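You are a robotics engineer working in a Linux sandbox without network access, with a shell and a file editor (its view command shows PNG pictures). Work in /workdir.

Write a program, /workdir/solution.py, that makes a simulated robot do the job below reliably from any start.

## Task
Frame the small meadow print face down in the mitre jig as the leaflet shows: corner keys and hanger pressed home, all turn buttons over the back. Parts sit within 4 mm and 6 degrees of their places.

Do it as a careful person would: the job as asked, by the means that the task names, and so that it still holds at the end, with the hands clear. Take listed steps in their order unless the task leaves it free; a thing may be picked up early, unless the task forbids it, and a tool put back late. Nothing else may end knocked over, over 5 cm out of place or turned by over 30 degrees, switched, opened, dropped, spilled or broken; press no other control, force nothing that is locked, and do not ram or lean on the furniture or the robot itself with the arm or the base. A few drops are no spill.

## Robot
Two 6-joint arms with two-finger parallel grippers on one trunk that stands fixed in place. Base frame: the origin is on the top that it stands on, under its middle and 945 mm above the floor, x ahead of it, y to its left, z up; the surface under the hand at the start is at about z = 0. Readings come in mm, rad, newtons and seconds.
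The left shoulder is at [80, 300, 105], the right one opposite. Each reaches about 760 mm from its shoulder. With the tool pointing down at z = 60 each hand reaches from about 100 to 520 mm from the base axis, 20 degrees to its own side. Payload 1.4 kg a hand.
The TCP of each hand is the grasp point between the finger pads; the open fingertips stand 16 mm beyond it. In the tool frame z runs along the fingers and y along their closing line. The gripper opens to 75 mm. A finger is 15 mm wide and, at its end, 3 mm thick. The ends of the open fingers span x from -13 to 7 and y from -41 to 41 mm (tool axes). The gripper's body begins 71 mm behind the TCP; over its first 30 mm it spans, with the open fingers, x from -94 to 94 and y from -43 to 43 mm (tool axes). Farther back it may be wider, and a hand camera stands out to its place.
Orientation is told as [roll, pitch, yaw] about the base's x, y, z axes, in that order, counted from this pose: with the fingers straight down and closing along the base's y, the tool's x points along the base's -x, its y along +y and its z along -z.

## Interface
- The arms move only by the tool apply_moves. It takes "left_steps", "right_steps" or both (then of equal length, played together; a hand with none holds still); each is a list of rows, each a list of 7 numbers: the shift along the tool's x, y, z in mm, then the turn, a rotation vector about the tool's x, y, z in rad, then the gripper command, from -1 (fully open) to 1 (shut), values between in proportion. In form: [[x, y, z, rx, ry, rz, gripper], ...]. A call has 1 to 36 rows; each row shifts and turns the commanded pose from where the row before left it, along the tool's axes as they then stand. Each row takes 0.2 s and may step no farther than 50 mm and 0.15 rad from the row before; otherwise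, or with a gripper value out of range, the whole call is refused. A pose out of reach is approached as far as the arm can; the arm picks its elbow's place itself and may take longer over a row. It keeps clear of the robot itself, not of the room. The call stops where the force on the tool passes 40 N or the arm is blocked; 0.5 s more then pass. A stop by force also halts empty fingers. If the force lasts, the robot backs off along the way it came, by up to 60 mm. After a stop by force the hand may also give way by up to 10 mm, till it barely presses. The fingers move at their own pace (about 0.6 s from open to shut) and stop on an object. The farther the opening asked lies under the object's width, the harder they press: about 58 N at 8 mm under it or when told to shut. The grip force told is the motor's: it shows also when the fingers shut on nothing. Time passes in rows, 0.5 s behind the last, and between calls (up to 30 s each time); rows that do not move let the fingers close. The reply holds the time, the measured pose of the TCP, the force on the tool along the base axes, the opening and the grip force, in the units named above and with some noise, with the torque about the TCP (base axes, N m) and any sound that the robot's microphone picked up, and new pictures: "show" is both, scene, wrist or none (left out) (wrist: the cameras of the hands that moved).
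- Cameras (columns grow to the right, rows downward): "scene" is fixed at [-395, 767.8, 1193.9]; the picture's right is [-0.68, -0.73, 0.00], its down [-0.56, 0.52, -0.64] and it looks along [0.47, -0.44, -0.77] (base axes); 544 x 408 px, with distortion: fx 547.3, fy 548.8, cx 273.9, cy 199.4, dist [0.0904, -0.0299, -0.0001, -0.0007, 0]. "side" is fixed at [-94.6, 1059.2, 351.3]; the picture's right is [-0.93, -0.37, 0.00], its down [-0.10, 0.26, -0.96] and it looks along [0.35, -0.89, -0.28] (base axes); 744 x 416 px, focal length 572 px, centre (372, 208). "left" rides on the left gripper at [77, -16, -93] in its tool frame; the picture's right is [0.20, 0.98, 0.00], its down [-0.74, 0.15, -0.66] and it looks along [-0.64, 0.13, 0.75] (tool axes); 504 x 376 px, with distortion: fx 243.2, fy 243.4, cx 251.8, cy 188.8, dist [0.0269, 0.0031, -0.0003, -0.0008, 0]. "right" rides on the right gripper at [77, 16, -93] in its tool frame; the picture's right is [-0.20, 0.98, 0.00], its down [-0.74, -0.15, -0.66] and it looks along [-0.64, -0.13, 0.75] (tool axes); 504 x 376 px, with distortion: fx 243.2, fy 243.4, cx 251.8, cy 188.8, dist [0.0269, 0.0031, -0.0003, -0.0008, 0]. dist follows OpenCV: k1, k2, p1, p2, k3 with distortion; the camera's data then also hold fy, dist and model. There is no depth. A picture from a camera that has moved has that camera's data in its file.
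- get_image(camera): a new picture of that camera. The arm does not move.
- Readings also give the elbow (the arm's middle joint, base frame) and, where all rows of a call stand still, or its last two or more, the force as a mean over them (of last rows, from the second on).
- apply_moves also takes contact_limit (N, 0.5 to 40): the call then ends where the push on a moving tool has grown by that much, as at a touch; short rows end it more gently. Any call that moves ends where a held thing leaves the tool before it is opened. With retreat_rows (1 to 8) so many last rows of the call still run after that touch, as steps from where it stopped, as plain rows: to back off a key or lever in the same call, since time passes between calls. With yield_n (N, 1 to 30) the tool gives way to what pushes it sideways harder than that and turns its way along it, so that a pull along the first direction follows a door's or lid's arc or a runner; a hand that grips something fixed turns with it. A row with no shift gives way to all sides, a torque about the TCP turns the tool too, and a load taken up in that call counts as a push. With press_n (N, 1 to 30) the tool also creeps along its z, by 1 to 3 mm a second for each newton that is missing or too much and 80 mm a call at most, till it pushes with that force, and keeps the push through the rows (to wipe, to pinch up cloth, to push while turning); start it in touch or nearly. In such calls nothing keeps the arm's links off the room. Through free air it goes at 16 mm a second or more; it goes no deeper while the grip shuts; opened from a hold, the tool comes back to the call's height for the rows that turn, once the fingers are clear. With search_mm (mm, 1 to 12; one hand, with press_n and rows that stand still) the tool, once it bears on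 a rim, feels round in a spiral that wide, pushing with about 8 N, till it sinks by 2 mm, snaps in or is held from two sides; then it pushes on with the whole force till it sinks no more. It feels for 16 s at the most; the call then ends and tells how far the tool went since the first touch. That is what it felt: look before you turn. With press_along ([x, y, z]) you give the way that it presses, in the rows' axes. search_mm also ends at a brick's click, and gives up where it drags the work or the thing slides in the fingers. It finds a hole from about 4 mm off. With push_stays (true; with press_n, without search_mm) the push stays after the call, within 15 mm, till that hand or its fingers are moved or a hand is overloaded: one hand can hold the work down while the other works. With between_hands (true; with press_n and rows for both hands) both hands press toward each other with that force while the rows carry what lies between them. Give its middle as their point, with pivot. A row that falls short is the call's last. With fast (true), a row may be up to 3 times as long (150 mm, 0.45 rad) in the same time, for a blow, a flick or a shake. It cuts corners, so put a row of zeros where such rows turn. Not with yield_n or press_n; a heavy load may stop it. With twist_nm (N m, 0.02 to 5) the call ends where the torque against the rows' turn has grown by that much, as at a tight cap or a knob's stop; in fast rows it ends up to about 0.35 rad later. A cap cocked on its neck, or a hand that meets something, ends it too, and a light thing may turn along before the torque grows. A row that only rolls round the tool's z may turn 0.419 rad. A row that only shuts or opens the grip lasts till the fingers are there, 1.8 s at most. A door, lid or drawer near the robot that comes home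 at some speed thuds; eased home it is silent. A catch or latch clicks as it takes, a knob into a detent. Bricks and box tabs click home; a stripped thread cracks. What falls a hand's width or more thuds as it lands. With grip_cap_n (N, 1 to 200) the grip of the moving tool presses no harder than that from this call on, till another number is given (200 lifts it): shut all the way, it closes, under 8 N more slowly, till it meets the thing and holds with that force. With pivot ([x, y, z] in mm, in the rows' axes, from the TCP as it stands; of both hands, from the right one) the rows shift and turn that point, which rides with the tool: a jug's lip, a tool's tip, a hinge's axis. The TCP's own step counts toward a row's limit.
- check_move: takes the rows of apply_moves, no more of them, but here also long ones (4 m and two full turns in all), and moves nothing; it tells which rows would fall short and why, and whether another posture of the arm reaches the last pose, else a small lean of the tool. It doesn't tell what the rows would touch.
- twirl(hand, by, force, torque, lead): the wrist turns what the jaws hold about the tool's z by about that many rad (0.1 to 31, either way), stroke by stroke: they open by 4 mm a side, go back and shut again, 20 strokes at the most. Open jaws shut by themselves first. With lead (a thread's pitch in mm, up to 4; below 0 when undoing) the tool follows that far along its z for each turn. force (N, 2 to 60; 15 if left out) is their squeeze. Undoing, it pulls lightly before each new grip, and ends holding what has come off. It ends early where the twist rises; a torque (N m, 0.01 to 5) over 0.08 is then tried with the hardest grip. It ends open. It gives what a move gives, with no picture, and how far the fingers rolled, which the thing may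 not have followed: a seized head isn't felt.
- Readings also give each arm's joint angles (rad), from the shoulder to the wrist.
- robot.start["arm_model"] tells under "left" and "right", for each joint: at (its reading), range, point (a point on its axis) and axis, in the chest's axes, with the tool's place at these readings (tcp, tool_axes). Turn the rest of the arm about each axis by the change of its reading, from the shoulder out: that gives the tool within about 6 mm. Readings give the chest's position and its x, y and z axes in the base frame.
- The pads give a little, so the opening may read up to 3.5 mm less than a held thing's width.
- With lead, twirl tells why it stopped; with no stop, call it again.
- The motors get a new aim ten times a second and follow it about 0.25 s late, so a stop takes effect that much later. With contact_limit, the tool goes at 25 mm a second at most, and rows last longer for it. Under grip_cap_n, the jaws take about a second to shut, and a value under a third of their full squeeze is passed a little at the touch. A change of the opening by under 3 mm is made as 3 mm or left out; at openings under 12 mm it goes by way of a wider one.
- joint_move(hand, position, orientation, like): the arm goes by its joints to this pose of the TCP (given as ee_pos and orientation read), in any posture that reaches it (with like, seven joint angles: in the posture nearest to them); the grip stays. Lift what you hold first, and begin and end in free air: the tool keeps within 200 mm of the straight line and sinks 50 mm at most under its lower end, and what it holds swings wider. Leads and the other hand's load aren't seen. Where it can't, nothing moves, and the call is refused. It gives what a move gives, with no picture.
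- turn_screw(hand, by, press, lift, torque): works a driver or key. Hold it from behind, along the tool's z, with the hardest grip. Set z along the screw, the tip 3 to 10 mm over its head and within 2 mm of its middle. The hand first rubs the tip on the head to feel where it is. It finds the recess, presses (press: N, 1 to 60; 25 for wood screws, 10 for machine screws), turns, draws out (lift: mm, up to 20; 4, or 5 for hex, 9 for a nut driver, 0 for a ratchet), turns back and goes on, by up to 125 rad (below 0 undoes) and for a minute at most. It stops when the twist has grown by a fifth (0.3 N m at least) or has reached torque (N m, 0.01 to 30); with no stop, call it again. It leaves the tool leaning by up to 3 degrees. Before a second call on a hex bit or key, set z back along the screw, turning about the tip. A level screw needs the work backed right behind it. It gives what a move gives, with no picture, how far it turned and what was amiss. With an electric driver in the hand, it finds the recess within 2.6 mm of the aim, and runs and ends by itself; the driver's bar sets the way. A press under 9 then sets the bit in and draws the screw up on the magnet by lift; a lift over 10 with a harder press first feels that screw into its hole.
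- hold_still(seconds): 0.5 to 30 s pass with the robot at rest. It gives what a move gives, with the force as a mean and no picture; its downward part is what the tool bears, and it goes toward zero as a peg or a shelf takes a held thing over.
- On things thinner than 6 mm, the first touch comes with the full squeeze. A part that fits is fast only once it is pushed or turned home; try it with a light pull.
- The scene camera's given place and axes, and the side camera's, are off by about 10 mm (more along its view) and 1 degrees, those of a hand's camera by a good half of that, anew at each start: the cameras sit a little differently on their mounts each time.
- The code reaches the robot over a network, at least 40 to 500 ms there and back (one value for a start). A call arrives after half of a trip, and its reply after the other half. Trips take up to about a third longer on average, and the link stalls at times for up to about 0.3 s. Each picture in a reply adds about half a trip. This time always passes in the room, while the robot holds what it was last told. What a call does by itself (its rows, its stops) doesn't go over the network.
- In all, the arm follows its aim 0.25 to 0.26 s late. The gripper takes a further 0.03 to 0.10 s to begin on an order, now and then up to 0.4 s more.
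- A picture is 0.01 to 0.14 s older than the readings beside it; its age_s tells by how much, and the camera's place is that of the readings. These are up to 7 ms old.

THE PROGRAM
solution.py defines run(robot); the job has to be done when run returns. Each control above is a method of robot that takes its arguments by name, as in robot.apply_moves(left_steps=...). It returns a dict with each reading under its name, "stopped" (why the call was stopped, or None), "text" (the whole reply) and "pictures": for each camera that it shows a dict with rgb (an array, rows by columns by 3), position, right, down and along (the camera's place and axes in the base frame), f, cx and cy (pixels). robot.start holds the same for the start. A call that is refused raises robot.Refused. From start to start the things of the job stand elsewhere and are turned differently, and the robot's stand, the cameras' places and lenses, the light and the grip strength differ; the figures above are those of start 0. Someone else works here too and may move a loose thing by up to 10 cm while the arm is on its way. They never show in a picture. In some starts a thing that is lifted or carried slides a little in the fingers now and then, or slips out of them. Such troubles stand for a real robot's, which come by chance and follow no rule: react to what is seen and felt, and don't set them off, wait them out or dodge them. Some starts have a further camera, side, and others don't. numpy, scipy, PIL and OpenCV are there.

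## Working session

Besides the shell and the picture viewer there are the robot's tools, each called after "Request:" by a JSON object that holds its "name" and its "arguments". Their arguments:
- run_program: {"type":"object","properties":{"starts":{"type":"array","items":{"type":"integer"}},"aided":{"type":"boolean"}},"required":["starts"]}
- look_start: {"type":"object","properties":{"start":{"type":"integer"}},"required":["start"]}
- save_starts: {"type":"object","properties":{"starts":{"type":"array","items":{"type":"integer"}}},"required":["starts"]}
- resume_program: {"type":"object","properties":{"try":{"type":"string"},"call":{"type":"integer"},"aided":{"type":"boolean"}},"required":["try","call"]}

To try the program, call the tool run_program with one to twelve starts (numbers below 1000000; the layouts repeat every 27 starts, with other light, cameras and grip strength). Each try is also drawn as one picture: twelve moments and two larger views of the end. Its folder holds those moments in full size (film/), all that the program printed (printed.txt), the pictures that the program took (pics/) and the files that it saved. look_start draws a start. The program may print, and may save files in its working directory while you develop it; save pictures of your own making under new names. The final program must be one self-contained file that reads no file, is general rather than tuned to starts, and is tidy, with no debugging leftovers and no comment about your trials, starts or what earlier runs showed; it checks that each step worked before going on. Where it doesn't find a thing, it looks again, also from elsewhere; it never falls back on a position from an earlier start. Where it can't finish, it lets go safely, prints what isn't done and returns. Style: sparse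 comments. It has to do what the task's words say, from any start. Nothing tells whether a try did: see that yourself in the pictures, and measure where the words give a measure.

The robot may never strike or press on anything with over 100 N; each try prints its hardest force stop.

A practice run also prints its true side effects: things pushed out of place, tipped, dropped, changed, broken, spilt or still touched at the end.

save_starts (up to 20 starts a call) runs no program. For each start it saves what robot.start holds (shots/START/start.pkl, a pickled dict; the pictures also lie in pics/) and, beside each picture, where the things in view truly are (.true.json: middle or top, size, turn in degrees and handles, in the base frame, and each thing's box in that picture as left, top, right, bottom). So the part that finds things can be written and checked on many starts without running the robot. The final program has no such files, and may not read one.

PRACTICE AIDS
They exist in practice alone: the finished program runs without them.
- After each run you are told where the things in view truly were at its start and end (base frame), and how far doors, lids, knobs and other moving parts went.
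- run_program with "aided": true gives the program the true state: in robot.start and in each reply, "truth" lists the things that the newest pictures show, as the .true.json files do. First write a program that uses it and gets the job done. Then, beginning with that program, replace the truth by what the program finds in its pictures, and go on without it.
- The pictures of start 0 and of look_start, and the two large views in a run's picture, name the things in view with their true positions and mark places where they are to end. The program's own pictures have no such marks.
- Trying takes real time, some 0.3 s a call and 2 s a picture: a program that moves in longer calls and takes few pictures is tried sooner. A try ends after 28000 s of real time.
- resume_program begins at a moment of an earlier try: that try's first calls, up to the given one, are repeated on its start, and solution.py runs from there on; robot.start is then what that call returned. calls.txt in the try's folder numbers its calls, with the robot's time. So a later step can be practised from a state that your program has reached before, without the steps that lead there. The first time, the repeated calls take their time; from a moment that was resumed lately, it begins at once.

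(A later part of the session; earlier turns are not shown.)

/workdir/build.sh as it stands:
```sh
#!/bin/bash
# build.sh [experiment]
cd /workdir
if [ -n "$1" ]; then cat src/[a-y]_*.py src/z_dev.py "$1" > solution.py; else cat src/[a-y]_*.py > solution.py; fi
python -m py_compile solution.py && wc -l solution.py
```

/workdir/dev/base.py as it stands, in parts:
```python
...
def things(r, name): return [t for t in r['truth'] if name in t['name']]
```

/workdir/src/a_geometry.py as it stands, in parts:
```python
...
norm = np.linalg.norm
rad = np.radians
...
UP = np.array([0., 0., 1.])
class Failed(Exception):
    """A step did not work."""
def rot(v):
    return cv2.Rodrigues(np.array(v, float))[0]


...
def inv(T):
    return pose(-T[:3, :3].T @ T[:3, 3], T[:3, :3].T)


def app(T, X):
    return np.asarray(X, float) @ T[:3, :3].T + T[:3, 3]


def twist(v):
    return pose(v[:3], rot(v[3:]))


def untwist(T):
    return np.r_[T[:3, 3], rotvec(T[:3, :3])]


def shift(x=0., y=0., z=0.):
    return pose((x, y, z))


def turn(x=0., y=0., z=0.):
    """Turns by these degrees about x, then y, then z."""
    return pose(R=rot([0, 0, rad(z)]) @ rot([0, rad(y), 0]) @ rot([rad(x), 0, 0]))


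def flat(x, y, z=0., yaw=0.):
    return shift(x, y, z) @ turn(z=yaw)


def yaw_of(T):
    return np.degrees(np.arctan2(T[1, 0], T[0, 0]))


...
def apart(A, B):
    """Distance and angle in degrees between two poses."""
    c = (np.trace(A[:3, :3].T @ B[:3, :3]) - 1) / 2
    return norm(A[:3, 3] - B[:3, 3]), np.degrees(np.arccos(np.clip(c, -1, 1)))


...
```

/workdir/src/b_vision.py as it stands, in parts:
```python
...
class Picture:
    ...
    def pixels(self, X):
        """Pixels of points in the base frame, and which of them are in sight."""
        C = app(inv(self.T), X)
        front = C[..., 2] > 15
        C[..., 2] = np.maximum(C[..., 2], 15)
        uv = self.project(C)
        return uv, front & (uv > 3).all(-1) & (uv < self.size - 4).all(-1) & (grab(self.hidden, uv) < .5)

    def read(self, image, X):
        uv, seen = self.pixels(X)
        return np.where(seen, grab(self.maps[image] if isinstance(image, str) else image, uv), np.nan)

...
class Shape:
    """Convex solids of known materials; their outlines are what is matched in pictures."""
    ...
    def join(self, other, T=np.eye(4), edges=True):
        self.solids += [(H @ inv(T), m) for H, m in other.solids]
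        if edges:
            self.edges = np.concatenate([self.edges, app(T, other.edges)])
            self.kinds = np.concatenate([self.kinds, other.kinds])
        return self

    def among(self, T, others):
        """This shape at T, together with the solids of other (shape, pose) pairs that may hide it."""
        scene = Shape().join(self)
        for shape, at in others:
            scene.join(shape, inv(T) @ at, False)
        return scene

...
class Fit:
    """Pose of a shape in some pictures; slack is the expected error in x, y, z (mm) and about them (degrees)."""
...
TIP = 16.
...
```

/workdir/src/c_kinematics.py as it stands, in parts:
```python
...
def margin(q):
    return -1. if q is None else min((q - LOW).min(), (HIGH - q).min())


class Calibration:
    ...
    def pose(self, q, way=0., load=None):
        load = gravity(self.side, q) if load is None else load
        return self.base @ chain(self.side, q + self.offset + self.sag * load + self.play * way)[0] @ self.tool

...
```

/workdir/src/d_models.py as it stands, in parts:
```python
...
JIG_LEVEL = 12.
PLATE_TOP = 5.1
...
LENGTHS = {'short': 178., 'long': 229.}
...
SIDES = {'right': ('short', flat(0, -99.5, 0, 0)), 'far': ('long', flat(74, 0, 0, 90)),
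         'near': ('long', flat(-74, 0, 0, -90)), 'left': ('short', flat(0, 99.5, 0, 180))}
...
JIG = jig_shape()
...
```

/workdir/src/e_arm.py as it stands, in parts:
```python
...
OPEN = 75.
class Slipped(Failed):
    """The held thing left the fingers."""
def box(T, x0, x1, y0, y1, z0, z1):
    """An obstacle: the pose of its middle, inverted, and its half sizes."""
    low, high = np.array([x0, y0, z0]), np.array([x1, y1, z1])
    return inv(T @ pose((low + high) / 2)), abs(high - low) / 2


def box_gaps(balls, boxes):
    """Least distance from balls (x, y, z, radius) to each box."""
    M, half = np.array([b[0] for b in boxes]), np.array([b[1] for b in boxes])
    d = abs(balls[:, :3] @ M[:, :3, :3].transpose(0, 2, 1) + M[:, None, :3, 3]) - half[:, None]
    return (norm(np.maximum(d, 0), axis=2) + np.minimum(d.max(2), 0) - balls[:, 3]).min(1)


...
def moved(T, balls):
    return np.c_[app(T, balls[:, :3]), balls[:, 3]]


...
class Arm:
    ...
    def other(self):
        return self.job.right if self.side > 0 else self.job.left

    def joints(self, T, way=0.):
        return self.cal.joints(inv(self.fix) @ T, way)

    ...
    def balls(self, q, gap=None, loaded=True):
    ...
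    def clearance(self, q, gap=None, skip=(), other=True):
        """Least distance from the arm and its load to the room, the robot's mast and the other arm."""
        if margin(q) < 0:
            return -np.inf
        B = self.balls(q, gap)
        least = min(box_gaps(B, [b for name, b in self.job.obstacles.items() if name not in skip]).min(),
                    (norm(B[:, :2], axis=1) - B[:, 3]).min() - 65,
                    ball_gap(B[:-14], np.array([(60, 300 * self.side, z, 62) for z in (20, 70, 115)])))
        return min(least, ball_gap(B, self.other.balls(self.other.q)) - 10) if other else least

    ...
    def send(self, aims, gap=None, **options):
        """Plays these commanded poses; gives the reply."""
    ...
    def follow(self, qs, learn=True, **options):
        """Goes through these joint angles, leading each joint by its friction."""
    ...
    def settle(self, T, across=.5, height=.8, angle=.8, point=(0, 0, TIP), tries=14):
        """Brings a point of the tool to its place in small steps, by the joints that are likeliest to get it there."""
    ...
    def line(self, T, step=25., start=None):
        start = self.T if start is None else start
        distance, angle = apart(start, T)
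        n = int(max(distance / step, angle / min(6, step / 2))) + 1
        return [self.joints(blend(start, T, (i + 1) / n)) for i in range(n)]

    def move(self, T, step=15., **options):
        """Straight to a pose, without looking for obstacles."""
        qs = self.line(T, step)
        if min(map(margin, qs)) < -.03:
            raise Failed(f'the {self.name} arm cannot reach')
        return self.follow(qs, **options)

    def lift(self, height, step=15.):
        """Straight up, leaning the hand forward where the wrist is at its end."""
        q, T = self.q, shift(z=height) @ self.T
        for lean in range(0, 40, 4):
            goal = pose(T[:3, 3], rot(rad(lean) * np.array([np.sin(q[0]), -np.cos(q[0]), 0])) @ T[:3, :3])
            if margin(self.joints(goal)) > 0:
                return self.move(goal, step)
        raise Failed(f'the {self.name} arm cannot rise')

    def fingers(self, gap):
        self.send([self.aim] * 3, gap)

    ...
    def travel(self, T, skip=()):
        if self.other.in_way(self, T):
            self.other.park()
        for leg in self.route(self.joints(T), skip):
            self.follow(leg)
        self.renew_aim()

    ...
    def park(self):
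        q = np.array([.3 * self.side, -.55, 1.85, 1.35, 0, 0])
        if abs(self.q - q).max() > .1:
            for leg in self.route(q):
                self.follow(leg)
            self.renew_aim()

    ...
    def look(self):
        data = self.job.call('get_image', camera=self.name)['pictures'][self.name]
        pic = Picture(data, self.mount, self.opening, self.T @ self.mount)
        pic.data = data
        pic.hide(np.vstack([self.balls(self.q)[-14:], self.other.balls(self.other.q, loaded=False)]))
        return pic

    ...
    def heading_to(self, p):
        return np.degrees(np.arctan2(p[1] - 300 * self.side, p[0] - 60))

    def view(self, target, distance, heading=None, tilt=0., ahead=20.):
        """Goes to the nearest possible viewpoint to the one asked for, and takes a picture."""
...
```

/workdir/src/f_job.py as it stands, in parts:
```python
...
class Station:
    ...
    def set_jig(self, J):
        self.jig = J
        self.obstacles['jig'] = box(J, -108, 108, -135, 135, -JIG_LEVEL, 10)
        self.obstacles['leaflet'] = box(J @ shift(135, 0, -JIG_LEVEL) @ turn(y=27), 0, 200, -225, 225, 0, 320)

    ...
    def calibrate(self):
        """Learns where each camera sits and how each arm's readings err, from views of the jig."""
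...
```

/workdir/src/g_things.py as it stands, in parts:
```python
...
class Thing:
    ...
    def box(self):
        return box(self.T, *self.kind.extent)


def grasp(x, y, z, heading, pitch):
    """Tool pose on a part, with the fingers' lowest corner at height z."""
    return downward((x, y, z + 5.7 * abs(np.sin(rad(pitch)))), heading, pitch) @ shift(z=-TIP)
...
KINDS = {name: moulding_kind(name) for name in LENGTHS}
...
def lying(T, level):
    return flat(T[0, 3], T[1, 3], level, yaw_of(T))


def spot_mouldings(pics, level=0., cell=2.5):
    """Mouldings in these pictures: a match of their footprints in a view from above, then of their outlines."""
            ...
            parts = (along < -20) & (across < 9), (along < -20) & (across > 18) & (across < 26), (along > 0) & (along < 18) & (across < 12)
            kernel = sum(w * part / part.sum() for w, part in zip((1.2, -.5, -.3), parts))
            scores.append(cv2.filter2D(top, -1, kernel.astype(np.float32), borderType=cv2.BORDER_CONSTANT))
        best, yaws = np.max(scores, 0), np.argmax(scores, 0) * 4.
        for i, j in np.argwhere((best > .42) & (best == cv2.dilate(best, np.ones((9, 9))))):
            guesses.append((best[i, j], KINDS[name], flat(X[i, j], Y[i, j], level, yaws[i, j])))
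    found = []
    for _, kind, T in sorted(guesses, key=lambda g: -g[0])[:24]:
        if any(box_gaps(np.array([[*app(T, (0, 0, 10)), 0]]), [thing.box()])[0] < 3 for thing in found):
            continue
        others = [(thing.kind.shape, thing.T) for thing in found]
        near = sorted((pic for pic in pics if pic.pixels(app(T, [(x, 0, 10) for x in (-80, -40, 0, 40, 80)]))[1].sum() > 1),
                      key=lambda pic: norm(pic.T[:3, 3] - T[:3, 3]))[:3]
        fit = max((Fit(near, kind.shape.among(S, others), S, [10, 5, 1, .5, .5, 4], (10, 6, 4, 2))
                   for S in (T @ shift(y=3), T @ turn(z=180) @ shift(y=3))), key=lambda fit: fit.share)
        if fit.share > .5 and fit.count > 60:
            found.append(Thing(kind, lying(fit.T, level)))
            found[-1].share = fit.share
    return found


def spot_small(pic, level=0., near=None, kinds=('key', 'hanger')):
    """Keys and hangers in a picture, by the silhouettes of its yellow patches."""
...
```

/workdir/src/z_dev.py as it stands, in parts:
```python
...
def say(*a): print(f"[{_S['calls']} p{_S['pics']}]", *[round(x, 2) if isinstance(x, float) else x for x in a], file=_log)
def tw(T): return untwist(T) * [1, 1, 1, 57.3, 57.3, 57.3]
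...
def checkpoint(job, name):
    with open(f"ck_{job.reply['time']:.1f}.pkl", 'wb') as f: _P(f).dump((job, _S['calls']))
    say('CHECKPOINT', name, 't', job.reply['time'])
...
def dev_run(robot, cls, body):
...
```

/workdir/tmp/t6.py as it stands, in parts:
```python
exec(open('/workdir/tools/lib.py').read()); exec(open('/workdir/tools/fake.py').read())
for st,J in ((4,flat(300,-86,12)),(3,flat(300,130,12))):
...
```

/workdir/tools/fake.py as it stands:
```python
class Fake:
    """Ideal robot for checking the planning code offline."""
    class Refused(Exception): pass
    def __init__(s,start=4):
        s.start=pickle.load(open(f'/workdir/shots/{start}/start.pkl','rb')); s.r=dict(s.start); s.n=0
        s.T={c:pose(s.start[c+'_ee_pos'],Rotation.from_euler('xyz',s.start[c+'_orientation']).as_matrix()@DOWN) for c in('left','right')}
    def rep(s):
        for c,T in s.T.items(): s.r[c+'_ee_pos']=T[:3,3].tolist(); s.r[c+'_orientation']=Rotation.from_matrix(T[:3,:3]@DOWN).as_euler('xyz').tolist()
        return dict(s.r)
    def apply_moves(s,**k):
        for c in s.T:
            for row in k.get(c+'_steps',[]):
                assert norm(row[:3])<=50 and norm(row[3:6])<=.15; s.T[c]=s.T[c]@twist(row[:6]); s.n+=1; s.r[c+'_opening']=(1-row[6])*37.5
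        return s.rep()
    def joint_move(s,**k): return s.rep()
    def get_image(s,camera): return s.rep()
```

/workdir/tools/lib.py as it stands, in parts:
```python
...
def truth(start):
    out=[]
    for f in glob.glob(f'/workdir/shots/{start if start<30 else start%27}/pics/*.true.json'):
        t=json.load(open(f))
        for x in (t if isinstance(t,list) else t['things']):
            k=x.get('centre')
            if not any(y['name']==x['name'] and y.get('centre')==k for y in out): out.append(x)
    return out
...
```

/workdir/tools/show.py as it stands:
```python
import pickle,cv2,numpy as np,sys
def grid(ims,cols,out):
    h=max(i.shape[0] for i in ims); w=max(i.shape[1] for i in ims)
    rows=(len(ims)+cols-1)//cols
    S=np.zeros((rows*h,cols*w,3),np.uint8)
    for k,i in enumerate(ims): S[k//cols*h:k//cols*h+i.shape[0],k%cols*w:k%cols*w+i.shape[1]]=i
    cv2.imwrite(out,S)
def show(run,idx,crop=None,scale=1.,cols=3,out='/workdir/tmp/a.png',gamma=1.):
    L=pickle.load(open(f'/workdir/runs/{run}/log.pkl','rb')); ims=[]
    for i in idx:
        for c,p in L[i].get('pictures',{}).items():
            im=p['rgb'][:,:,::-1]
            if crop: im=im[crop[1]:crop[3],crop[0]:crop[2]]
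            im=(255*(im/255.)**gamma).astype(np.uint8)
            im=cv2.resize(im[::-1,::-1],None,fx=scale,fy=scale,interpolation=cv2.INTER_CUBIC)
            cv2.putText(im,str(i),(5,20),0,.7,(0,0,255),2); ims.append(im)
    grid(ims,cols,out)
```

```bash
cd /workdir; python - <<'E'
s=open('src/g_things.py').read()
s=s.replace('''        others = [(thing.kind.shape, thing.T) for thing in found]
''','''        ends = app(T, [(a * (kind.extent[1] + b), 0, 10) for a in (1, -1) for b in (-12, 10)])
        if not np.any([pic.pixels(ends)[1] for pic in pics], 0).all():
            continue
        others = [(thing.kind.shape, thing.T) for thing in found]
''')
s=s.replace("            found[-1].share = fit.share\n    return found\n\n\ndef spot_small","    return found\n\n\ndef spot_small")
s=s.replace("                found[-1].share = fit.share\n","")
s=s.replace("if any(box_gaps(np.array([[*app(T, (0, 0, 10)), 0]]), [thing.box()])[0] < 3 for thing in found):","if any(thing.distance(T[:3, 3]) < 3 for thing in found):")
s=s.replace('''        return box(self.T, *self.kind.extent)
''','''        return box(self.T, *self.kind.extent)

    def distance(self, p):
        return box_gaps(np.array([[*p, 0]]), [self.box()])[0]
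''')
open('src/g_things.py','w').write(s)
s=open('src/e_arm.py').read()
a=s.index("    def lift(self"); b=s.index("    def fingers(self")
s=s[:a]+'''    def above(self, T, height):
        """The pose so much higher, leaning forward where the arm is at its end."""
        heading = rad(self.heading_to(T[:3, 3]))
        for lean in range(0, 50, 4):
            goal = pose(T[:3, 3] + UP * height, rot(rad(lean) * np.array([np.sin(heading), -np.cos(heading), 0])) @ T[:3, :3])
            if margin(self.joints(goal)) > .01:
                return goal
        raise Failed(f'the {self.name} arm cannot rise')

    def lift(self, height, step=15.):
        first = shift(z=min(height, 25)) @ self.T
        if height > 25 and margin(self.joints(first)) > 0:
            return self.follow(self.line(first, step) + self.line(self.above(self.T, height), step, first))
        return self.move(self.above(self.T, height), step)

'''+s[b:]
s=s.replace("if name not in skip]).min(),","if name not in skip]).min(),")
s=s.replace('''        B = self.balls(q, gap)
        least =''','''        B, skip = self.balls(q, gap), (*skip, self.load)
        least =''')
open('src/e_arm.py','w').write(s)
s=open('src/f_job.py').read()
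s=s.replace('''        self.obstacles['jig'] = box(J, -108, 108, -135, 135, -JIG_LEVEL, 10)
''','''        self.obstacles['jig'] = box(J, -108, 108, -135, 135, -JIG_LEVEL, 0)
        self.obstacles['plate'] = box(J, -58, 58, -84, 84, 0, PLATE_TOP)
        for a, b in itertools.product((1, -1), repeat=2):
            self.obstacles[f'side block {a} {b}'] = box(J, a * 90, a * 104, b * 70, b * 129, 0, 10)
            self.obstacles[f'end block {a} {b}'] = box(J, a * 45, a * 104, b * 115, b * 129, 0, 10)
''')
open('src/f_job.py','w').write(s)
E
cat > src/h_handling.py <<'E'
# ---------------------------------------------------------------- picking and placing

class Lost(Failed):
    """A part is not where it was."""


class Handler(Station):
    """Keeps track of the loose parts and carries them."""

    def __init__(self, robot):
        super().__init__(robot)
        self.things = []

    def put(self, thing, T):
        thing.T = T
        self.obstacles[thing] = thing.box()
        if thing not in self.things:
            self.things.append(thing)

    def forget(self, thing):
        self.things.remove(thing)
        del self.obstacles[thing]

    def named(self, *names):
        return [thing for thing in self.things if thing.kind.name in names]

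    def scene(self, thing, T):
        """The thing's shape at T among whatever may hide it."""
        held = [arm.load for arm in self.arms]
        others = [(t.kind.shape, t.T) for t in self.things if t is not thing and t not in held and t.distance(T[:3, 3]) < 170]
        return thing.kind.shape.among(T, others + [(JIG, self.jig)] * bool(norm(T[:2, 3] - self.jig[:2, 3]) < 200))

    def level_at(self, p):
        x, y, _ = abs(app(inv(self.jig), p))
        return JIG_LEVEL + PLATE_TOP if x < 58 and y < 84 else JIG_LEVEL if x < 108 and y < 135 else 0.

    def spot(self, pics, names):
        """Adds the parts of these sorts that are new in the pictures."""
        if names[0] in LENGTHS:
            found = spot_mouldings(pics)
        else:
            found = [t for t in spot_small(pics[-1]) if box_gaps(np.array([[*t.T[:3, 3], 0]]), [self.obstacles['leaflet']])[0] > 0]
        for thing in found:
            if all(other.distance(thing.T[:3, 3]) > 9 for other in self.things) and -20 < thing.T[0, 3] < 600:
                self.put(thing, thing.T)

    def search(self, wanted, near):
        """Looks over the bench, first around a place, till the wanted number of each sort is known."""
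        pics = []
        for heading, offset in (0, 0), (35, 110), (-35, 55):
            places = [np.array([x, y + offset, 0.]) for x in (190, 400) for y in range(-520, 600, 215)]
            for place in sorted(places, key=lambda p: norm(p[:2] - near[:2])):
                if all(len(self.named(name)) >= n for name, n in wanted.items()):
                    return
                arm = self.left if place[1] > self.jig[1, 3] / 2 else self.right
                try:
                    arm.gap = OPEN
                    pics.append(arm.view(place, 290, arm.heading_to(place) * .6 + heading))
                except Failed:
                    continue
                self.spot(pics[-6:], list(wanted))
        raise Failed('not found: ' + ', '.join(name for name, n in wanted.items() if len(self.named(name)) < n))

    def refit(self, thing, pic, slack=(5, 5, 1.5, .7, .7, 5)):
        fit = Fit([pic], self.scene(thing, thing.T), thing.T, slack, (14, 9, 5, 3, 2))
        return fit.T if fit.share > .45 and fit.count > 14 else None

    def grips(self, arm, thing, T, among=None):
        """Cost of each grasp by which this arm can take or leave the thing at T."""
        costs = {}
        for i in range(len(thing.kind.grasps)) if among is None else among:
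            cost, G = thing.kind.grasps[i]
            q = arm.joints(T @ G)
            spare = min(margin(q), margin(arm.joints(shift(z=22) @ T @ G)))
            if spare > .02:
                room = arm.clearance(q, thing.kind.width + 12, (thing, 'low', 'bench', 'plate', 'jig'), False)
                if room > 1:
                    costs[i] = cost + .15 / min(spare, .3) + 6 / min(room, 8)
        return costs

    def rests(self, thing):
        """Free places on the jig's centre plate to change the grip at."""
        if thing.kind.name in LENGTHS:
            places = [flat(0, y, PLATE_TOP, yaw) for y in (0, 12, 24, 38, -24) for yaw in range(0, 360, 15)]
        else:
            places = [flat(x, y, PLATE_TOP, yaw) for x, y in ((0, 55), (0, -55), (-30, -45), (-30, 45)) for yaw in range(0, 360, 30)]
        boxes = [b for name, b in self.obstacles.items() if name not in (thing, 'low', 'plate', 'jig', 'bench')]
        return [self.jig @ T for T in places if box_gaps(moved(self.jig @ T, thing.kind.balls), boxes).min() > 4]

    def plan(self, thing, goal):
        """Cost, arm, grasp and end of the first carry on the best way to the goal, and whether it is the last."""
        starts = {arm: self.grips(arm, thing, thing.T) for arm in self.arms}
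        goals = [goal @ turn(z=a) for a in thing.kind.turns]
        ways = [(starts[arm][i] + cost, arm, i, T, True) for arm in self.arms for T in goals
                for i, cost in self.grips(arm, thing, T, starts[arm]).items()]
        if not ways:
            ends = [(arm, self.grips(arm, thing, T)) for arm in self.arms for T in goals]
            for T in self.rests(thing):
                firsts = [(starts[arm][i] + cost, arm, i) for arm in self.arms for i, cost in self.grips(arm, thing, T, starts[arm]).items()]
                seconds = firsts and [costs[i] + cost for arm, costs in ends for i, cost in self.grips(arm, thing, T, costs).items()]
                ways += [(10 + cost + min(seconds), arm, i, T, False) for cost, arm, i in firsts if seconds]
        return min(ways, key=lambda way: way[0]) if ways else (np.inf, None, None, None, False)

    def pick(self, arm, thing, G):
        """Looks again from close by and grips; False if the thing lies elsewhere now."""
        kind = thing.kind
        arm.gap = OPEN
        arm.travel(arm.above(thing.T @ G, 60))
        arm.send([arm.aim])
        T = self.refit(thing, arm.look())
        if T is None:
            raise Lost(f'the {kind.name} is gone')
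        distance, angle = apart(T, thing.T)
        self.put(thing, lying(T, (T[2, 3] + self.level_at(T[:3, 3])) / 2))
        if distance > 9 or angle > 12:
            return False
        goal = thing.T @ G
        arm.gap = kind.width + 15
        arm.move(shift(z=16) @ goal)
        arm.settle(shift(z=16) @ goal, 1.5, 3, 1.5, tries=4)
        arm.move(goal)
        arm.settle(goal, 1, 1, 1.5, tries=4)
        if apart(arm.T, goal)[0] < 3.5:
            hold = inv(arm.T) @ thing.T
            arm.fingers(0)
            say('grip', arm.opening, tw(inv(goal) @ arm.T))
            if -4.5 < arm.opening - kind.width < 2:
                arm.load, arm.hold = thing, squared(hold, G)
                arm.lift(65)
                return True
            arm.fingers(kind.width + 15)
        arm.lift(60)
        raise Lost(f'the {kind.name} was missed')

    def check_hold(self, arm):
        """Measures how the load sits in the fingers."""
        thing = arm.load
        if arm.opening < thing.kind.width - 5:
            raise Slipped(f'the {thing.kind.name} slipped out')
        pic, T = arm.look(), arm.T @ arm.hold
        at_tip = arm.T @ shift(z=TIP - 4)
        fit = Fit([pic], Shape().join(self.scene(thing, T).among(np.eye(4), []), inv(at_tip) @ T), at_tip, [3, .2, 3, .3, 4, .3], (14, 9, 5, 3, 2))
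        say('hold', fit.share, fit.count, tw(inv(at_tip) @ fit.T))
        if fit.share > .4:
            arm.hold = inv(arm.T) @ fit.T @ inv(at_tip) @ T

    def let_go(self, arm, T):
        thing = arm.load
        arm.fingers(thing.kind.width + 12)
        arm.load = None
        self.put(thing, T)

    def place(self, arm, goal, approach=((0, 0, 8),)):
        """Sets the load down by way of these offsets from its goal, and looks how it lies."""
        thing = arm.load
        arm.travel(arm.above(goal @ inv(arm.hold), 55))
        arm.send([arm.aim])
        self.check_hold(arm)
        for offset in approach:
            T = goal @ pose(offset) @ inv(arm.hold)
            arm.move(T)
            arm.settle(T, .8, 2, .6, tries=6)
        arm.move(shift(z=-1.5) @ goal @ inv(arm.hold), 5)
        say('down', tw(inv(goal) @ arm.T @ arm.hold), arm.force)
        self.let_go(arm, goal)
        arm.lift(25)
        arm.gap = OPEN
        arm.lift(35)
        arm.send([arm.aim])
        T = self.refit(thing, arm.look(), (3, 3, 3, 3, 3, 3))
        say('lies', None if T is None else tw(inv(goal) @ T))
        if T is None:
            raise Lost(f'the {thing.kind.name} is not where it was put')
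        return T


def squared(hold, G):
    """How a thing sits once the pads have centred and aligned it: only the shifts and the turn in their plane remain."""
    v = untwist(hold @ G)
    return twist(v * [1, 0, 1, 0, 1, 0]) @ inv(G)


E
cat > src/i_frame.py <<'E'
# ---------------------------------------------------------------- the frame

class Joiner(Handler):
    """Lays the mouldings and keys their corners."""

    def lay_moulding(self, side):
        name, slot = SIDES[side]
        goal = self.jig @ slot
        for _ in range(8):
            ways = [(self.plan(t, goal), t) for t in self.named(name) if not t.placed]
            (cost, arm, i, T, last), thing = min(ways, key=lambda w: w[0][0])
            say(side, cost, arm.name, i, T[:3, 3], yaw_of(T), last)
            if not self.pick(arm, thing, thing.kind.grasps[i][1]):
                continue
            if not last:
                self.put(thing, self.place(arm, T))
                continue
            seen = self.place(arm, T, [(0, -3.5, 27), (0, -3, 13), (0, -1, 11)])
            if apart(seen, goal)[0] < 2.5:
                thing.placed = True
                return
            self.put(thing, seen)


E
cat > tmp/t.py <<'E'
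exec(open('tools/lib.py').read()); exec(open('tools/fake.py').read()); say=lambda *a:None
for st in range(27):
    if st==22: continue
    tr=[x for x in truth(st) if 'size' in x]; ry=np.mean([x['centre'][1] for x in tr if x['size'][1]==127])
    job=Joiner(Fake(st)); job.set_jig(flat(300,-85 if ry<-340 else 128,12)); del job.obstacles['unseen']
    for x in tr:
        if 'mould' in x['name']: job.put(Thing(KINDS[x['name'].split()[0]],None),flat(*x['centre'][:2],0,x['yaw']))
    out=[]; t0=time.time()
    for side in SIDES:
        name,slot=SIDES[side]; goal=job.jig@slot
        for k in range(3):
            ways=[(job.plan(t,goal),t) for t in job.named(name) if not t.placed]
            (cost,arm,i,T,last),thing=min(ways,key=lambda w:w[0][0])
            if arm is None: out.append(side+' NONE'); break
            out.append(f"{side[0]}{arm.name[0].upper()}{i}:{cost:.0f}"+('' if last else f"@{T[1,3]-job.jig[1,3]:.0f},{yaw_of(T):.0f}")); job.put(thing,T)
            if last: thing.placed=True; break
    print(st,job.jig[1,3],*out,round(time.time()-t0))
E
python tmp/t.py
```

```text
0 128.0 rL0:3 fL0:4 nL0:2 lL5:2 0
1 -85.0 rL3:10 fR0:3 nL0:3 lL34:13 2
2 -85.0 rR1:5 fL0:15@38,0 fR0:3 nL0:3 lL34:13 4
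3 128.0 rL0:2 fL5:3 nL0:2 lL5:2 0
4 -85.0 rL3:10 fL7:7 nL0:3 lL5:2 7
5 -85.0 rR21:7 fL0:15@38,0 fR0:3 nL1:4 lL5:2 6
6 -85.0 rL3:10 fR1:5 nL0:3 lL34:13 2
7 128.0 rL0:2 fL0:5 near NONE lL1:17@0,-120 lL5:2 1
8 -85.0 rR3:9 fR2:7 nL0:3 lL34:14 2
9 -85.0 rL3:10 fR0:3 nL0:3 lL34:13 2
10 128.0 rL0:2 fL0:4 nL7:19@38,75 nL0:2 lL0:15@24,75 lL5:2 2
11 128.0 rL0:2 fL0:4 nL1:4 lL0:15@24,75 lL5:2 1
12 128.0 rL0:2 fL0:4 nL0:3 lL0:15@24,75 lL5:2 1
13 -85.0 rR3:9 fR0:3 nL0:3 lL34:13 2
14 128.0 rL0:2 fL0:4 nL2:7 lL0:15@24,75 lL5:2 2
15 -85.0 rL3:10 fR2:7 nL0:3 lL0:16@38,-105 lR5:3 2
16 128.0 rL0:2 fL0:4 nL2:7 lL0:15@24,75 lL5:2 2
17 -85.0 rL3:10 fR1:5 nL5:19@38,105 nR9:5 lL0:16@38,-105 lR5:3 2
18 128.0 rL0:2 fL0:6 nL2:7 lL0:15@24,75 lL5:2 2
19 -85.0 rL0:15@38,45 rR0:2 fR0:4 nL0:3 lL5:3 8
20 -85.0 rL3:10 fL7:7 nL0:3 lL34:13 2
21 -85.0 rL3:10 fR0:3 nL5:19@38,105 nR9:5 lL34:13 1
23 128.0 rL0:2 fL0:4 nL0:4 lL0:15@24,75 lL5:2 1
24 -85.0 rL3:10 fR0:3 nL0:3 lL0:16@38,-105 lR5:3 2
25 -85.0 rR0:3 fR3:9 nL0:3 lL34:13 2
26 128.0 rL0:2 fL5:3 nL0:2 lL0:15@24,75 lL5:2 1
```

```bash
cd /workdir; python - <<'E'
s=open('src/h_handling.py').read()
a=s.index("    def rests(self"); b=s.index("    def plan(self")
s=s[:a]+'''    def rests(self, thing, on_plate):
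        """Free places to change the grip at: on the jig's centre plate, or on the bench beside the jig."""
        if not on_plate:
            side = np.sign(thing.T[1, 3] - self.jig[1, 3])
            places = [flat(x, side * y, -JIG_LEVEL, yaw) for x in (-60, 10) for y in (200, 270, 340) for yaw in range(0, 360, 20)]
        elif thing.kind.name in LENGTHS:
            places = [flat(0, y, PLATE_TOP, yaw) for y in (0, 12, 24, 38, -24) for yaw in range(0, 360, 15)]
        else:
            places = [flat(x, y, PLATE_TOP, yaw) for x, y in ((0, 55), (0, -55), (-30, -45), (-30, 45)) for yaw in range(0, 360, 30)]
        skip = thing, 'low', 'bench', *('plate', 'jig') * on_plate
        boxes = [b for name, b in self.obstacles.items() if name not in skip]
        return [self.jig @ T for T in places if box_gaps(moved(self.jig @ T, thing.kind.balls), boxes).min() > (4 if on_plate else 15)]

'''+s[b:]
s=s.replace('''        if not ways:
            ends = [(arm, self.grips(arm, thing, T)) for arm in self.arms for T in goals]
            for T in self.rests(thing):
''','''        ends = [(arm, self.grips(arm, thing, T)) for arm in self.arms for T in goals]
        for on_plate in True, False:
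            if min([np.inf] + [way[0] for way in ways]) < (12 if on_plate else 25):
                break
            for T in self.rests(thing, on_plate):
''').replace("(10 + cost + min(seconds)","(7 + cost + min(seconds)")
open('src/h_handling.py','w').write(s)
E
sed -i 's/for st in range(27):/for st in (1,2,4,7,17,19,20):/' tmp/t.py; python tmp/t.py
cat > dev/x3.py <<'E'
def body(job):
    if job.reply['time'] == 0:
        job.calibrate(); say('jig', job.jig[:3, 3]); checkpoint(job, 'calibrated')
    job.search({'short': 2, 'long': 2}, job.jig[:3, 3] + [0, 330, 0])
    for t in job.things: say(t.kind.name, t.T[:2, 3], yaw_of(t.T))
    checkpoint(job, 'found')
    for side in SIDES:
        job.lay_moulding(side); checkpoint(job, side)
    for a in job.arms: a.park()
def run(robot): dev_run(robot, Joiner, body)
E
./build.sh dev/x3.py
```

```text
1 -85.0 rL3:10 fR0:3 nL0:3 lL0:13@38,-105 lR5:3 2
2 -85.0 rR1:5 fL0:12@38,0 fR0:3 nL0:3 lL0:13@38,-105 lR5:3 3
4 -85.0 rL3:10 fL7:7 nL0:3 lL5:2 5
7 128.0 rL0:2 fL0:5 near NONE lL1:14@0,-120 lL5:2 1
17 -85.0 rL3:10 fR1:5 nL5:16@38,105 nR9:5 lL0:13@38,-105 lR5:3 1
19 -85.0 rL0:12@38,45 rR0:2 fR0:4 nL0:3 lL5:3 8
20 -85.0 rL3:10 fL7:7 nL0:3 lL0:13@38,-105 lR5:3 3
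1335 solution.py
```

Request:
{"name": "run_program", "arguments": {"starts": [1,10,7,19], "aided": true}}

```text
start 1: the program ran to its end; ended at 336 s after 165 calls; force stops 0; side effects: none; picture: runs/010_start1/film.png
truly, at the start (base frame, mm): long walnut moulding middle [264.0, 86.0, 11.0], turned 8.0 degrees; short walnut moulding middle [497.0, 304.0, 11.0], turned 8.0 degrees; long walnut moulding middle [309.0, 456.0, 11.0], turned 13.0 degrees; short walnut moulding middle [319.0, 229.0, 11.0], turned -5.0 degrees; acrylic glazing middle [478.0, -410.0, 70.0], turned 15.0 degrees; window mount middle [496.0, -479.0, 70.0], turned 15.0 degrees; small meadow print middle [468.0, -375.0, 70.0], turned 15.0 degrees; foam filler sheet middle [487.0, -446.0, 70.0], turned 15.0 degrees; hardboard back middle [506.0, -517.0, 70.0], turned 15.0 degrees; dovetail key middle [177.0, -503.0, 8.0], turned 178.0 degrees; dovetail key middle [217.0, -246.0, 8.0], turned 38.0 degrees; dovetail key middle [262.0, -472.0, 8.0], turned 22.0 degrees; dovetail key middle [285.0, -312.0, 8.0], turned 165.0 degrees; press-on hanger middle [350.0, -568.0, 5.0], turned -145.0 degrees; sixth turn button middle [329.0, 230.0, 26.0], turned to 0.0 degrees (shut 0.0, open 110.0); third turn button middle [507.0, 307.0, 26.0], turned to 0.0 degrees (shut 0.0, open 110.0)
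truly, at the end (base frame, mm): long walnut moulding middle [264.0, 86.0, 11.0], turned 8.0 degrees; short walnut moulding middle [497.0, 304.0, 11.0], turned 8.0 degrees; long walnut moulding middle [309.0, 456.0, 11.0], turned 13.0 degrees; short walnut moulding middle [319.0, 229.0, 11.0], turned -5.0 degrees; acrylic glazing middle [478.0, -410.0, 70.0], turned 15.0 degrees; window mount middle [496.0, -479.0, 70.0], turned 15.0 degrees; small meadow print middle [468.0, -375.0, 70.0], turned 15.0 degrees; foam filler sheet middle [487.0, -446.0, 70.0], turned 15.0 degrees; hardboard back middle [506.0, -517.0, 70.0], turned 15.0 degrees; dovetail key middle [177.0, -503.0, 8.0], turned 178.0 degrees; dovetail key middle [217.0, -246.0, 8.0], turned 38.0 degrees; dovetail key middle [262.0, -472.0, 8.0], turned 22.0 degrees; dovetail key middle [285.0, -312.0, 8.0], turned 165.0 degrees; press-on hanger middle [350.0, -568.0, 5.0], turned -145.0 degrees; wave print middle [293.0, 585.0, 21.0], turned -90.0 degrees; bow print middle [293.0, 675.0, 21.0], turned -90.0 degrees
truly, parts that move: sixth turn button turns from 0 (shut) to 110 (open) degrees: 0 at the start, 0 to 0 on the way, 0 at the end; third turn button turns from 0 (shut) to 110 (open) degrees: 0 at the start, 0 to 0 on the way, 0 at the end; fourth turn button turns from 0 (shut) to 110 (open) degrees: 0 at the start, 0 to 0 on the way, 0 at the end; first turn button turns from 0 (shut) to 110 (open) degrees: 0 at the start, 0 to 0 on the way, 0 at the end; second turn button turns from 0 (shut) to 110 (open) degrees: 0 at the start, 0 to 0 on the way, 0 at the end; fifth turn button turns from 0 (shut) to 110 (open) degrees: 0 at the start, 0 to 0 on the way, 0 at the end
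 'long': 2}, job.jig[:3, 3] + [0, 330, 0])
    ~~~~~~~~~~^^^^^^^^^^^^^^^^^^^^^^^^^^^^^^^^^^^^^^^^^^^^^^^^^^^^^^^
  File "solution.py", line 1125, in search
    raise Failed('not found: ' + ', '.join(name for name, n in wanted.items() if len(self.named(name)) < n))
<run_path>.Failed: not found: long

start 10: the program ran to its end; ended at 324 s after 158 calls; force stops 0; side effects: none; picture: runs/010_start10/film.png
truly, at the start (base frame, mm): long walnut moulding middle [299.0, 358.0, 11.0], turned 2.0 degrees; short walnut moulding middle [367.0, 502.0, 11.0], turned 1.0 degrees; long walnut moulding middle [466.0, 614.0, 11.0], turned -147.0 degrees; short walnut moulding middle [386.0, 427.0, 11.0], turned 1.0 degrees; acrylic glazing middle [468.0, -203.0, 70.0], turned 0.0 degrees; window mount middle [468.0, -273.0, 70.0], turned 1.0 degrees; small meadow print middle [468.0, -167.0, 70.0], turned 0.0 degrees; foam filler sheet middle [468.0, -240.0, 70.0], turned 0.0 degrees; hardboard back middle [469.0, -314.0, 70.0], turned 1.0 degrees; dovetail key middle [132.0, 68.0, 8.0], turned -35.0 degrees; dovetail key middle [381.0, -386.0, 8.0], turned -65.0 degrees; dovetail key middle [226.0, -284.0, 8.0], turned -92.0 degrees; second turn button middle [348.0, 362.0, 26.0], turned to 0.0 degrees (shut 0.0, open 110.0); slotted sheet holder middle [468.0, -240.0, 13.0], turned -89.0 degrees; sixth turn button middle [396.0, 430.0, 26.0], turned to 0.0 degrees (shut 0.0, open 110.0); first turn button middle [270.0, 359.0, 26.0], turned to 0.0 degrees (shut 0.0, open 110.0)
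truly, at the end (base frame, mm): long walnut moulding middle [299.0, 358.0, 11.0], turned 2.0 degrees; short walnut moulding middle [367.0, 502.0, 11.0], turned 1.0 degrees; long walnut moulding middle [466.0, 614.0, 11.0], turned -147.0 degrees; short walnut moulding middle [386.0, 427.0, 11.0], turned 1.0 degrees; acrylic glazing middle [468.0, -203.0, 70.0], turned 0.0 degrees; window mount middle [468.0, -273.0, 70.0], turned 1.0 degrees; small meadow print middle [468.0, -167.0, 70.0], turned 0.0 degrees; foam filler sheet middle [468.0, -240.0, 70.0], turned 0.0 degrees; hardboard back middle [469.0, -314.0, 70.0], turned 1.0 degrees; dovetail key middle [132.0, 68.0, 8.0], turned -35.0 degrees; dovetail key middle [381.0, -386.0, 8.0], turned -65.0 degrees; dovetail key middle [226.0, -284.0, 8.0], turned -92.0 degrees; dovetail key middle [240.0, -87.0, 8.0], turned 96.0 degrees; press-on hanger middle [363.0, -74.0, 5.0], turned 38.0 degrees; first turn button middle [270.0, 359.0, 26.0], turned to 0.0 degrees (shut 0.0, open 110.0); second turn button middle [348.0, 362.0, 26.0], turned to 0.0 degrees (shut 0.0, open 110.0)
truly, parts that move: second turn button turns from 0 (shut) to 110 (open) degrees: 0 at the start, 0 to 0 on the way, 0 at the end; sixth turn button turns from 0 (shut) to 110 (open) degrees: 0 at the start, 0 to 0 on the way, 0 at the end; first turn button turns from 0 (shut) to 110 (open) degrees: 0 at the start, 0 to 0 on the way, 0 at the end; third turn button turns from 0 (shut) to 110 (open) degrees: 0 at the start, 0 to 0 on the way, 0 at the end; fifth turn button turns from 0 (shut) to 110 (open) degrees: 0 at the start, 0 to 0 on the way, 0 at the end; fourth turn button turns from 0 (shut) to 110 (open) degrees: 0 at the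 start, 0 to 0 on the way, 0 at the end
 'long': 2}, job.jig[:3, 3] + [0, 330, 0])
    ~~~~~~~~~~^^^^^^^^^^^^^^^^^^^^^^^^^^^^^^^^^^^^^^^^^^^^^^^^^^^^^^^
  File "solution.py", line 1125, in search
    raise Failed('not found: ' + ', '.join(name for name, n in wanted.items() if len(self.named(name)) < n))
<run_path>.Failed: not found: long

start 7: the program ran to its end; ended at 416 s after 277 calls; force stops 0; side effects: none; picture: runs/010_start7/film.png
truly, at the start (base frame, mm): long walnut moulding middle [499.0, 367.0, 11.0], turned -4.0 degrees; short walnut moulding middle [485.0, 456.0, 11.0], turned 15.0 degrees; long walnut moulding middle [390.0, 604.0, 11.0], turned 0.0 degrees; short walnut moulding middle [176.0, 458.0, 11.0], turned 159.0 degrees; acrylic glazing middle [507.0, -185.0, 70.0], turned -3.0 degrees; window mount middle [504.0, -259.0, 70.0], turned -3.0 degrees; small meadow print middle [510.0, -151.0, 70.0], turned -3.0 degrees; foam filler sheet middle [506.0, -224.0, 70.0], turned -3.0 degrees; hardboard back middle [502.0, -298.0, 70.0], turned -3.0 degrees; dovetail key middle [375.0, -236.0, 8.0], turned -85.0 degrees; dovetail key middle [258.0, -115.0, 8.0], turned -38.0 degrees; dovetail key middle [103.0, -151.0, 8.0], turned -64.0 degrees; dovetail key middle [337.0, -305.0, 8.0], turned -58.0 degrees; press-on hanger middle [306.0, -352.0, 5.0], turned -94.0 degrees; first turn button middle [470.0, 371.0, 26.0], turned to 0.0 degrees (shut 0.0, open 110.0); second turn button middle [549.0, 366.0, 26.0], turned to 0.0 degrees (shut 0.0, open 110.0)
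truly, at the end (base frame, mm): long walnut moulding middle [226.0, 115.0, 23.0], turned -90.0 degrees; short walnut moulding middle [299.0, 215.0, 23.0], turned 180.0 degrees; long walnut moulding middle [374.0, 115.0, 23.0], turned 90.0 degrees; short walnut moulding middle [300.0, 15.0, 23.0], turned 0.0 degrees; acrylic glazing middle [507.0, -185.0, 70.0], turned -3.0 degrees; window mount middle [504.0, -259.0, 70.0], turned -3.0 degrees; small meadow print middle [510.0, -151.0, 70.0], turned -3.0 degrees; foam filler sheet middle [506.0, -224.0, 70.0], turned -3.0 degrees; hardboard back middle [502.0, -298.0, 70.0], turned -3.0 degrees; dovetail key middle [375.0, -236.0, 8.0], turned -85.0 degrees; dovetail key middle [258.0, -115.0, 8.0], turned -38.0 degrees; dovetail key middle [337.0, -305.0, 8.0], turned -58.0 degrees; press-on hanger middle [306.0, -352.0, 5.0], turned -94.0 degrees; third turn button middle [289.0, 213.0, 38.0], turned to 0.0 degrees (shut 0.0, open 110.0); first turn button middle [228.0, 144.0, 38.0], turned to 0.0 degrees (shut 0.0, open 110.0); fifth turn button middle [372.0, 165.0, 38.0], turned to 0.6 degrees (shut 0.0, open 110.0)
truly, parts that move: first turn button turns from 0 (shut) to 110 (open) degrees: 0 at the start, 0 to 0 on the way, 0 at the end; second turn button turns from 0 (shut) to 110 (open) degrees: 0 at the start, 0 to 0 on the way, 0 at the end; sixth turn button turns from 0 (shut) to 110 (open) degrees: 0 at the start, 0 to 0 on the way, 0 at the end; third turn button turns from 0 (shut) to 110 (open) degrees: 0 at the start, 0 to 0 on the way, 0 at the end; fourth turn button turns from 0 (shut) to 110 (open) degrees: 0 at the start, 0 to 0.7 on the way, 0.7 at the end; fifth turn button turns from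 0 (shut) to 110 (open) degrees: 0 at the start, 0 to 0.6 on the way, 0.6 at the end

start 19: the program ran to its end; ended at 355 s after 170 calls; force stops 0; side effects: none; picture: runs/010_start19/film.png
truly, at the start (base frame, mm): long walnut moulding middle [274.0, 126.0, 11.0], turned -17.0 degrees; short walnut moulding middle [240.0, 286.0, 11.0], turned -1.0 degrees; long walnut moulding middle [308.0, 374.0, 11.0], turned 1.0 degrees; short walnut moulding middle [490.0, 252.0, 11.0], turned -165.0 degrees; acrylic glazing middle [418.0, -399.0, 70.0], turned 12.0 degrees; window mount middle [433.0, -470.0, 70.0], turned 12.0 degrees; small meadow print middle [411.0, -364.0, 70.0], turned 12.0 degrees; foam filler sheet middle [426.0, -436.0, 70.0], turned 12.0 degrees; hardboard back middle [442.0, -508.0, 70.0], turned 12.0 degrees; dovetail key middle [229.0, -345.0, 8.0], turned 21.0 degrees; dovetail key middle [176.0, -461.0, 8.0], turned -96.0 degrees; dovetail key middle [316.0, -515.0, 8.0], turned -2.0 degrees; dovetail key middle [149.0, -122.0, 8.0], turned -5.0 degrees; press-on hanger middle [196.0, -503.0, 5.0], turned -79.0 degrees; fifth turn button middle [357.0, 377.0, 26.0], turned to 0.0 degrees (shut 0.0, open 110.0); sixth turn button middle [480.0, 248.0, 26.0], turned to 0.0 degrees (shut 0.0, open 110.0)
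truly, at the end (base frame, mm): long walnut moulding middle [274.0, 126.0, 11.0], turned -17.0 degrees; short walnut moulding middle [240.0, 286.0, 11.0], turned -1.0 degrees; long walnut moulding middle [308.0, 374.0, 11.0], turned 1.0 degrees; short walnut moulding middle [490.0, 252.0, 11.0], turned -165.0 degrees; acrylic glazing middle [418.0, -399.0, 70.0], turned 12.0 degrees; window mount middle [433.0, -470.0, 70.0], turned 12.0 degrees; small meadow print middle [411.0, -364.0, 70.0], turned 12.0 degrees; foam filler sheet middle [426.0, -436.0, 70.0], turned 12.0 degrees; hardboard back middle [442.0, -508.0, 70.0], turned 12.0 degrees; dovetail key middle [229.0, -345.0, 8.0], turned 21.0 degrees; dovetail key middle [176.0, -461.0, 8.0], turned -96.0 degrees; dovetail key middle [316.0, -515.0, 8.0], turned -2.0 degrees; dovetail key middle [149.0, -122.0, 8.0], turned -5.0 degrees; press-on hanger middle [196.0, -503.0, 5.0], turned -79.0 degrees; wave print middle [293.0, 585.0, 21.0], turned -90.0 degrees; bow print middle [293.0, 675.0, 21.0], turned -90.0 degrees
truly, parts that move: fifth turn button turns from 0 (shut) to 110 (open) degrees: 0 at the start, 0 to 0 on the way, 0 at the end; sixth turn button turns from 0 (shut) to 110 (open) degrees: 0 at the start, 0 to 0 on the way, 0 at the end; fourth turn button turns from 0 (shut) to 110 (open) degrees: 0 at the start, 0 to 0 on the way, 0 at the end; third turn button turns from 0 (shut) to 110 (open) degrees: 0 at the start, 0 to 0 on the way, 0 at the end; first turn button turns from 0 (shut) to 110 (open) degrees: 0 at the start, 0 to 0 on the way, 0 at the end; second turn button turns from 0 (shut) to 110 (open) degrees: 0 at the start, 0 to 0 on the way, 0 at the end
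 'long': 2}, job.jig[:3, 3] + [0, 330, 0])
    ~~~~~~~~~~^^^^^^^^^^^^^^^^^^^^^^^^^^^^^^^^^^^^^^^^^^^^^^^^^^^^^^^
  File "solution.py", line 1125, in search
    raise Failed('not found: ' + ', '.join(name for name, n in wanted.items() if len(self.named(name)) < n))
<run_path>.Failed: not found: long
```

```bash
cd /workdir; for d in runs/010*; do echo == $d; cat $d/log.txt | cut -c1-220; done
```

```text
== runs/010_start1
[69 p20] jig [300.15 -84.77  12.  ]
[69 p20] CHECKPOINT calibrated t 123.0
[165 p52] Traceback (most recent call last):
  File "solution.py", line 1322, in dev_run
    try: body(job)
         ~~~~^^^^^
  File "solution.py", line 1329, in body
    job.search({'short': 2, 'long': 2}, job.jig[:3, 3] + [0, 330, 0])
    ~~~~~~~~~~^^^^^^^^^^^^^^^^^^^^^^^^^^^^^^^^^^^^^^^^^^^^^^^^^^^^^^^
  File "solution.py", line 1125, in search
    raise Failed('not found: ' + ', '.join(name for name, n in wanted.items() if len(self.named(name)) < n))
<run_path>.Failed: not found: long

[165 p52] END real 325.41 cpu 103.83
== runs/010_start10
[68 p19] jig [300.11 115.5   12.  ]
[68 p19] CHECKPOINT calibrated t 120.7
[158 p49] Traceback (most recent call last):
  File "solution.py", line 1322, in dev_run
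    try: body(job)
         ~~~~^^^^^
  File "solution.py", line 1329, in body
    job.search({'short': 2, 'long': 2}, job.jig[:3, 3] + [0, 330, 0])
    ~~~~~~~~~~^^^^^^^^^^^^^^^^^^^^^^^^^^^^^^^^^^^^^^^^^^^^^^^^^^^^^^^
  File "solution.py", line 1125, in search
    raise Failed('not found: ' + ', '.join(name for name, n in wanted.items() if len(self.named(name)) < n))
<run_path>.Failed: not found: long

[158 p49] END real 310.97 cpu 103.7
== runs/010_start19
[69 p20] jig [300.4  -84.82  12.  ]
[69 p20] CHECKPOINT calibrated t 129.8
[170 p52] Traceback (most recent call last):
  File "solution.py", line 1322, in dev_run
    try: body(job)
         ~~~~^^^^^
  File "solution.py", line 1329, in body
    job.search({'short': 2, 'long': 2}, job.jig[:3, 3] + [0, 330, 0])
    ~~~~~~~~~~^^^^^^^^^^^^^^^^^^^^^^^^^^^^^^^^^^^^^^^^^^^^^^^^^^^^^^^
  File "solution.py", line 1125, in search
    raise Failed('not found: ' + ', '.join(name for name, n in wanted.items() if len(self.named(name)) < n))
<run_path>.Failed: not found: long

[170 p52] END real 321.98 cpu 95.62
== runs/010_start7
[68 p19] jig [299.77 114.86  12.  ]
[68 p19] CHECKPOINT calibrated t 120.1
[77 p22] long [498.99 367.59] -2.97
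[77 p22] long [390.6  606.58] -0.24
[77 p22] short [484.9  456.67] 15.35
[77 p22] short [175.59 458.34] 159.47
[77 p22] CHECKPOINT found t 134.6
[77 p22] right 2.52 left 0 [299.87  15.36  12.  ] 0.06 True
[83 p23] grip 23.1 [-0.44  0.32  0.44 -0.31  0.01 -0.11]
[87 p24] hold 0.83 116 [-0.58  0.17  0.45  0.06 -0.9   0.15]
[99 p24] down [ 0.55 -0.65  4.01 -0.12 -0.07  0.18] [ 0.5 -0.3  4. ]
[104 p25] lies [ 0.71  0.22 -1.12  0.34 -0.17 -0.38]
[104 p25] CHECKPOINT right t 176.4
[104 p25] far 10.1 left 0 [373.77 114.94  12.  ] 90.06 True
[111 p26] grip 23.2 [ 0.23  0.65  0.66 -0.06  0.03 -0.04]
[115 p27] hold 0.67 120 [-1.12  0.18 -1.25 -0.03 -0.28  0.15]
[134 p27] down [-3.15 -1.46  9.49 -0.39  1.07  0.19] [-1.3  2.   7.3]
[139 p28] lies [-6.11 -0.62 11.99  6.03  5.96  0.13]
[139 p28] far 2.73 left 5 [373.77 114.94  12.  ] 90.06 True
[149 p29] grip 23.7 [ 0.3  -0.17 -1.6  -0.   -0.11  0.45]
[153 p30] hold 0.93 171 [ 0.03 -0.2  -3.26 -0.52 -6.88 -0.68]
[163 p30] down [-0.78 -0.79  0.55 -0.13  0.09  0.19] [-0.4  0.4  1.6]
[168 p31] lies [-0.79  0.66  1.73 -0.46  0.25 -0.1 ]
[168 p31] CHECKPOINT far t 262.5
[168 p31] near 13.75 left 43 [225.77 114.79  12.  ] -89.94 True
[178 p32] grip 23.4 [ 0.2   0.76  0.77 -0.32  0.12 -0.1 ]
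[184 p33] hold 0.41 41 [ 3.56  0.04 -5.55  0.19 -0.11  0.44]
[191 p33] down [ 0.55  1.34  0.26  0.12 -0.11  0.14] [-1.1  1.3  1.7]
[196 p34] lies [ 3.27  1.2  -1.82  0.44  0.8  -0.12]
[196 p34] near 2.5 left 0 [225.77 114.79  12.  ] -89.94 True
[203 p35] grip 23.2 [-0.02 -0.07  0.85 -0.06 -0.03 -0.03]
[207 p36] hold 0.95 172 [-1.33  0.13  1.7   0.08 -0.42 -0.05]
[216 p36] down [ 1.56  1.17  3.42  0.2  -0.18  0.11] [-0.4 -1.7  8.6]
[221 p37] lies [ 1.82  0.99  0.49 -0.17  0.27 -0.16]
[221 p37] CHECKPOINT near t 332.1
[221 p37] left 14.0 left 1 [299.73 152.86  17.1 ] -104.94 False
[234 p38] grip 23.1 [-0.24  0.16  1.39  0.03 -0.06 -0.05]
[239 p39] hold 0.73 96 [-1.3   0.25  1.58  0.05 -1.06  0.06]
[247 p39] down [-1.53 -2.55 -1.2  -0.19  0.09  0.12] [-0.1  0.6  3.2]
[252 p40] lies [-3.28 -3.05  0.27  0.05  0.42 -0.15]
[252 p40] left 2.5 left 5 [299.66 214.36  12.  ] -179.94 True
[261 p41] grip 23.1 [-0.25  0.81 -0.33  0.1   0.02 -0.48]
[265 p42] hold 0.93 145 [-0.37 -0.16 -0.2  -0.05  0.52  0.15]
[271 p42] down [-1.18  0.2  -0.16  0.14  0.23  0.05] [2.1 0.7 5.5]
[276 p43] lies [ 0.61 -0.25  0.07 -0.91 -1.83  0.19]
[276 p43] CHECKPOINT left t 413.0
[277 p43] END real 324.61 cpu 30.08
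```

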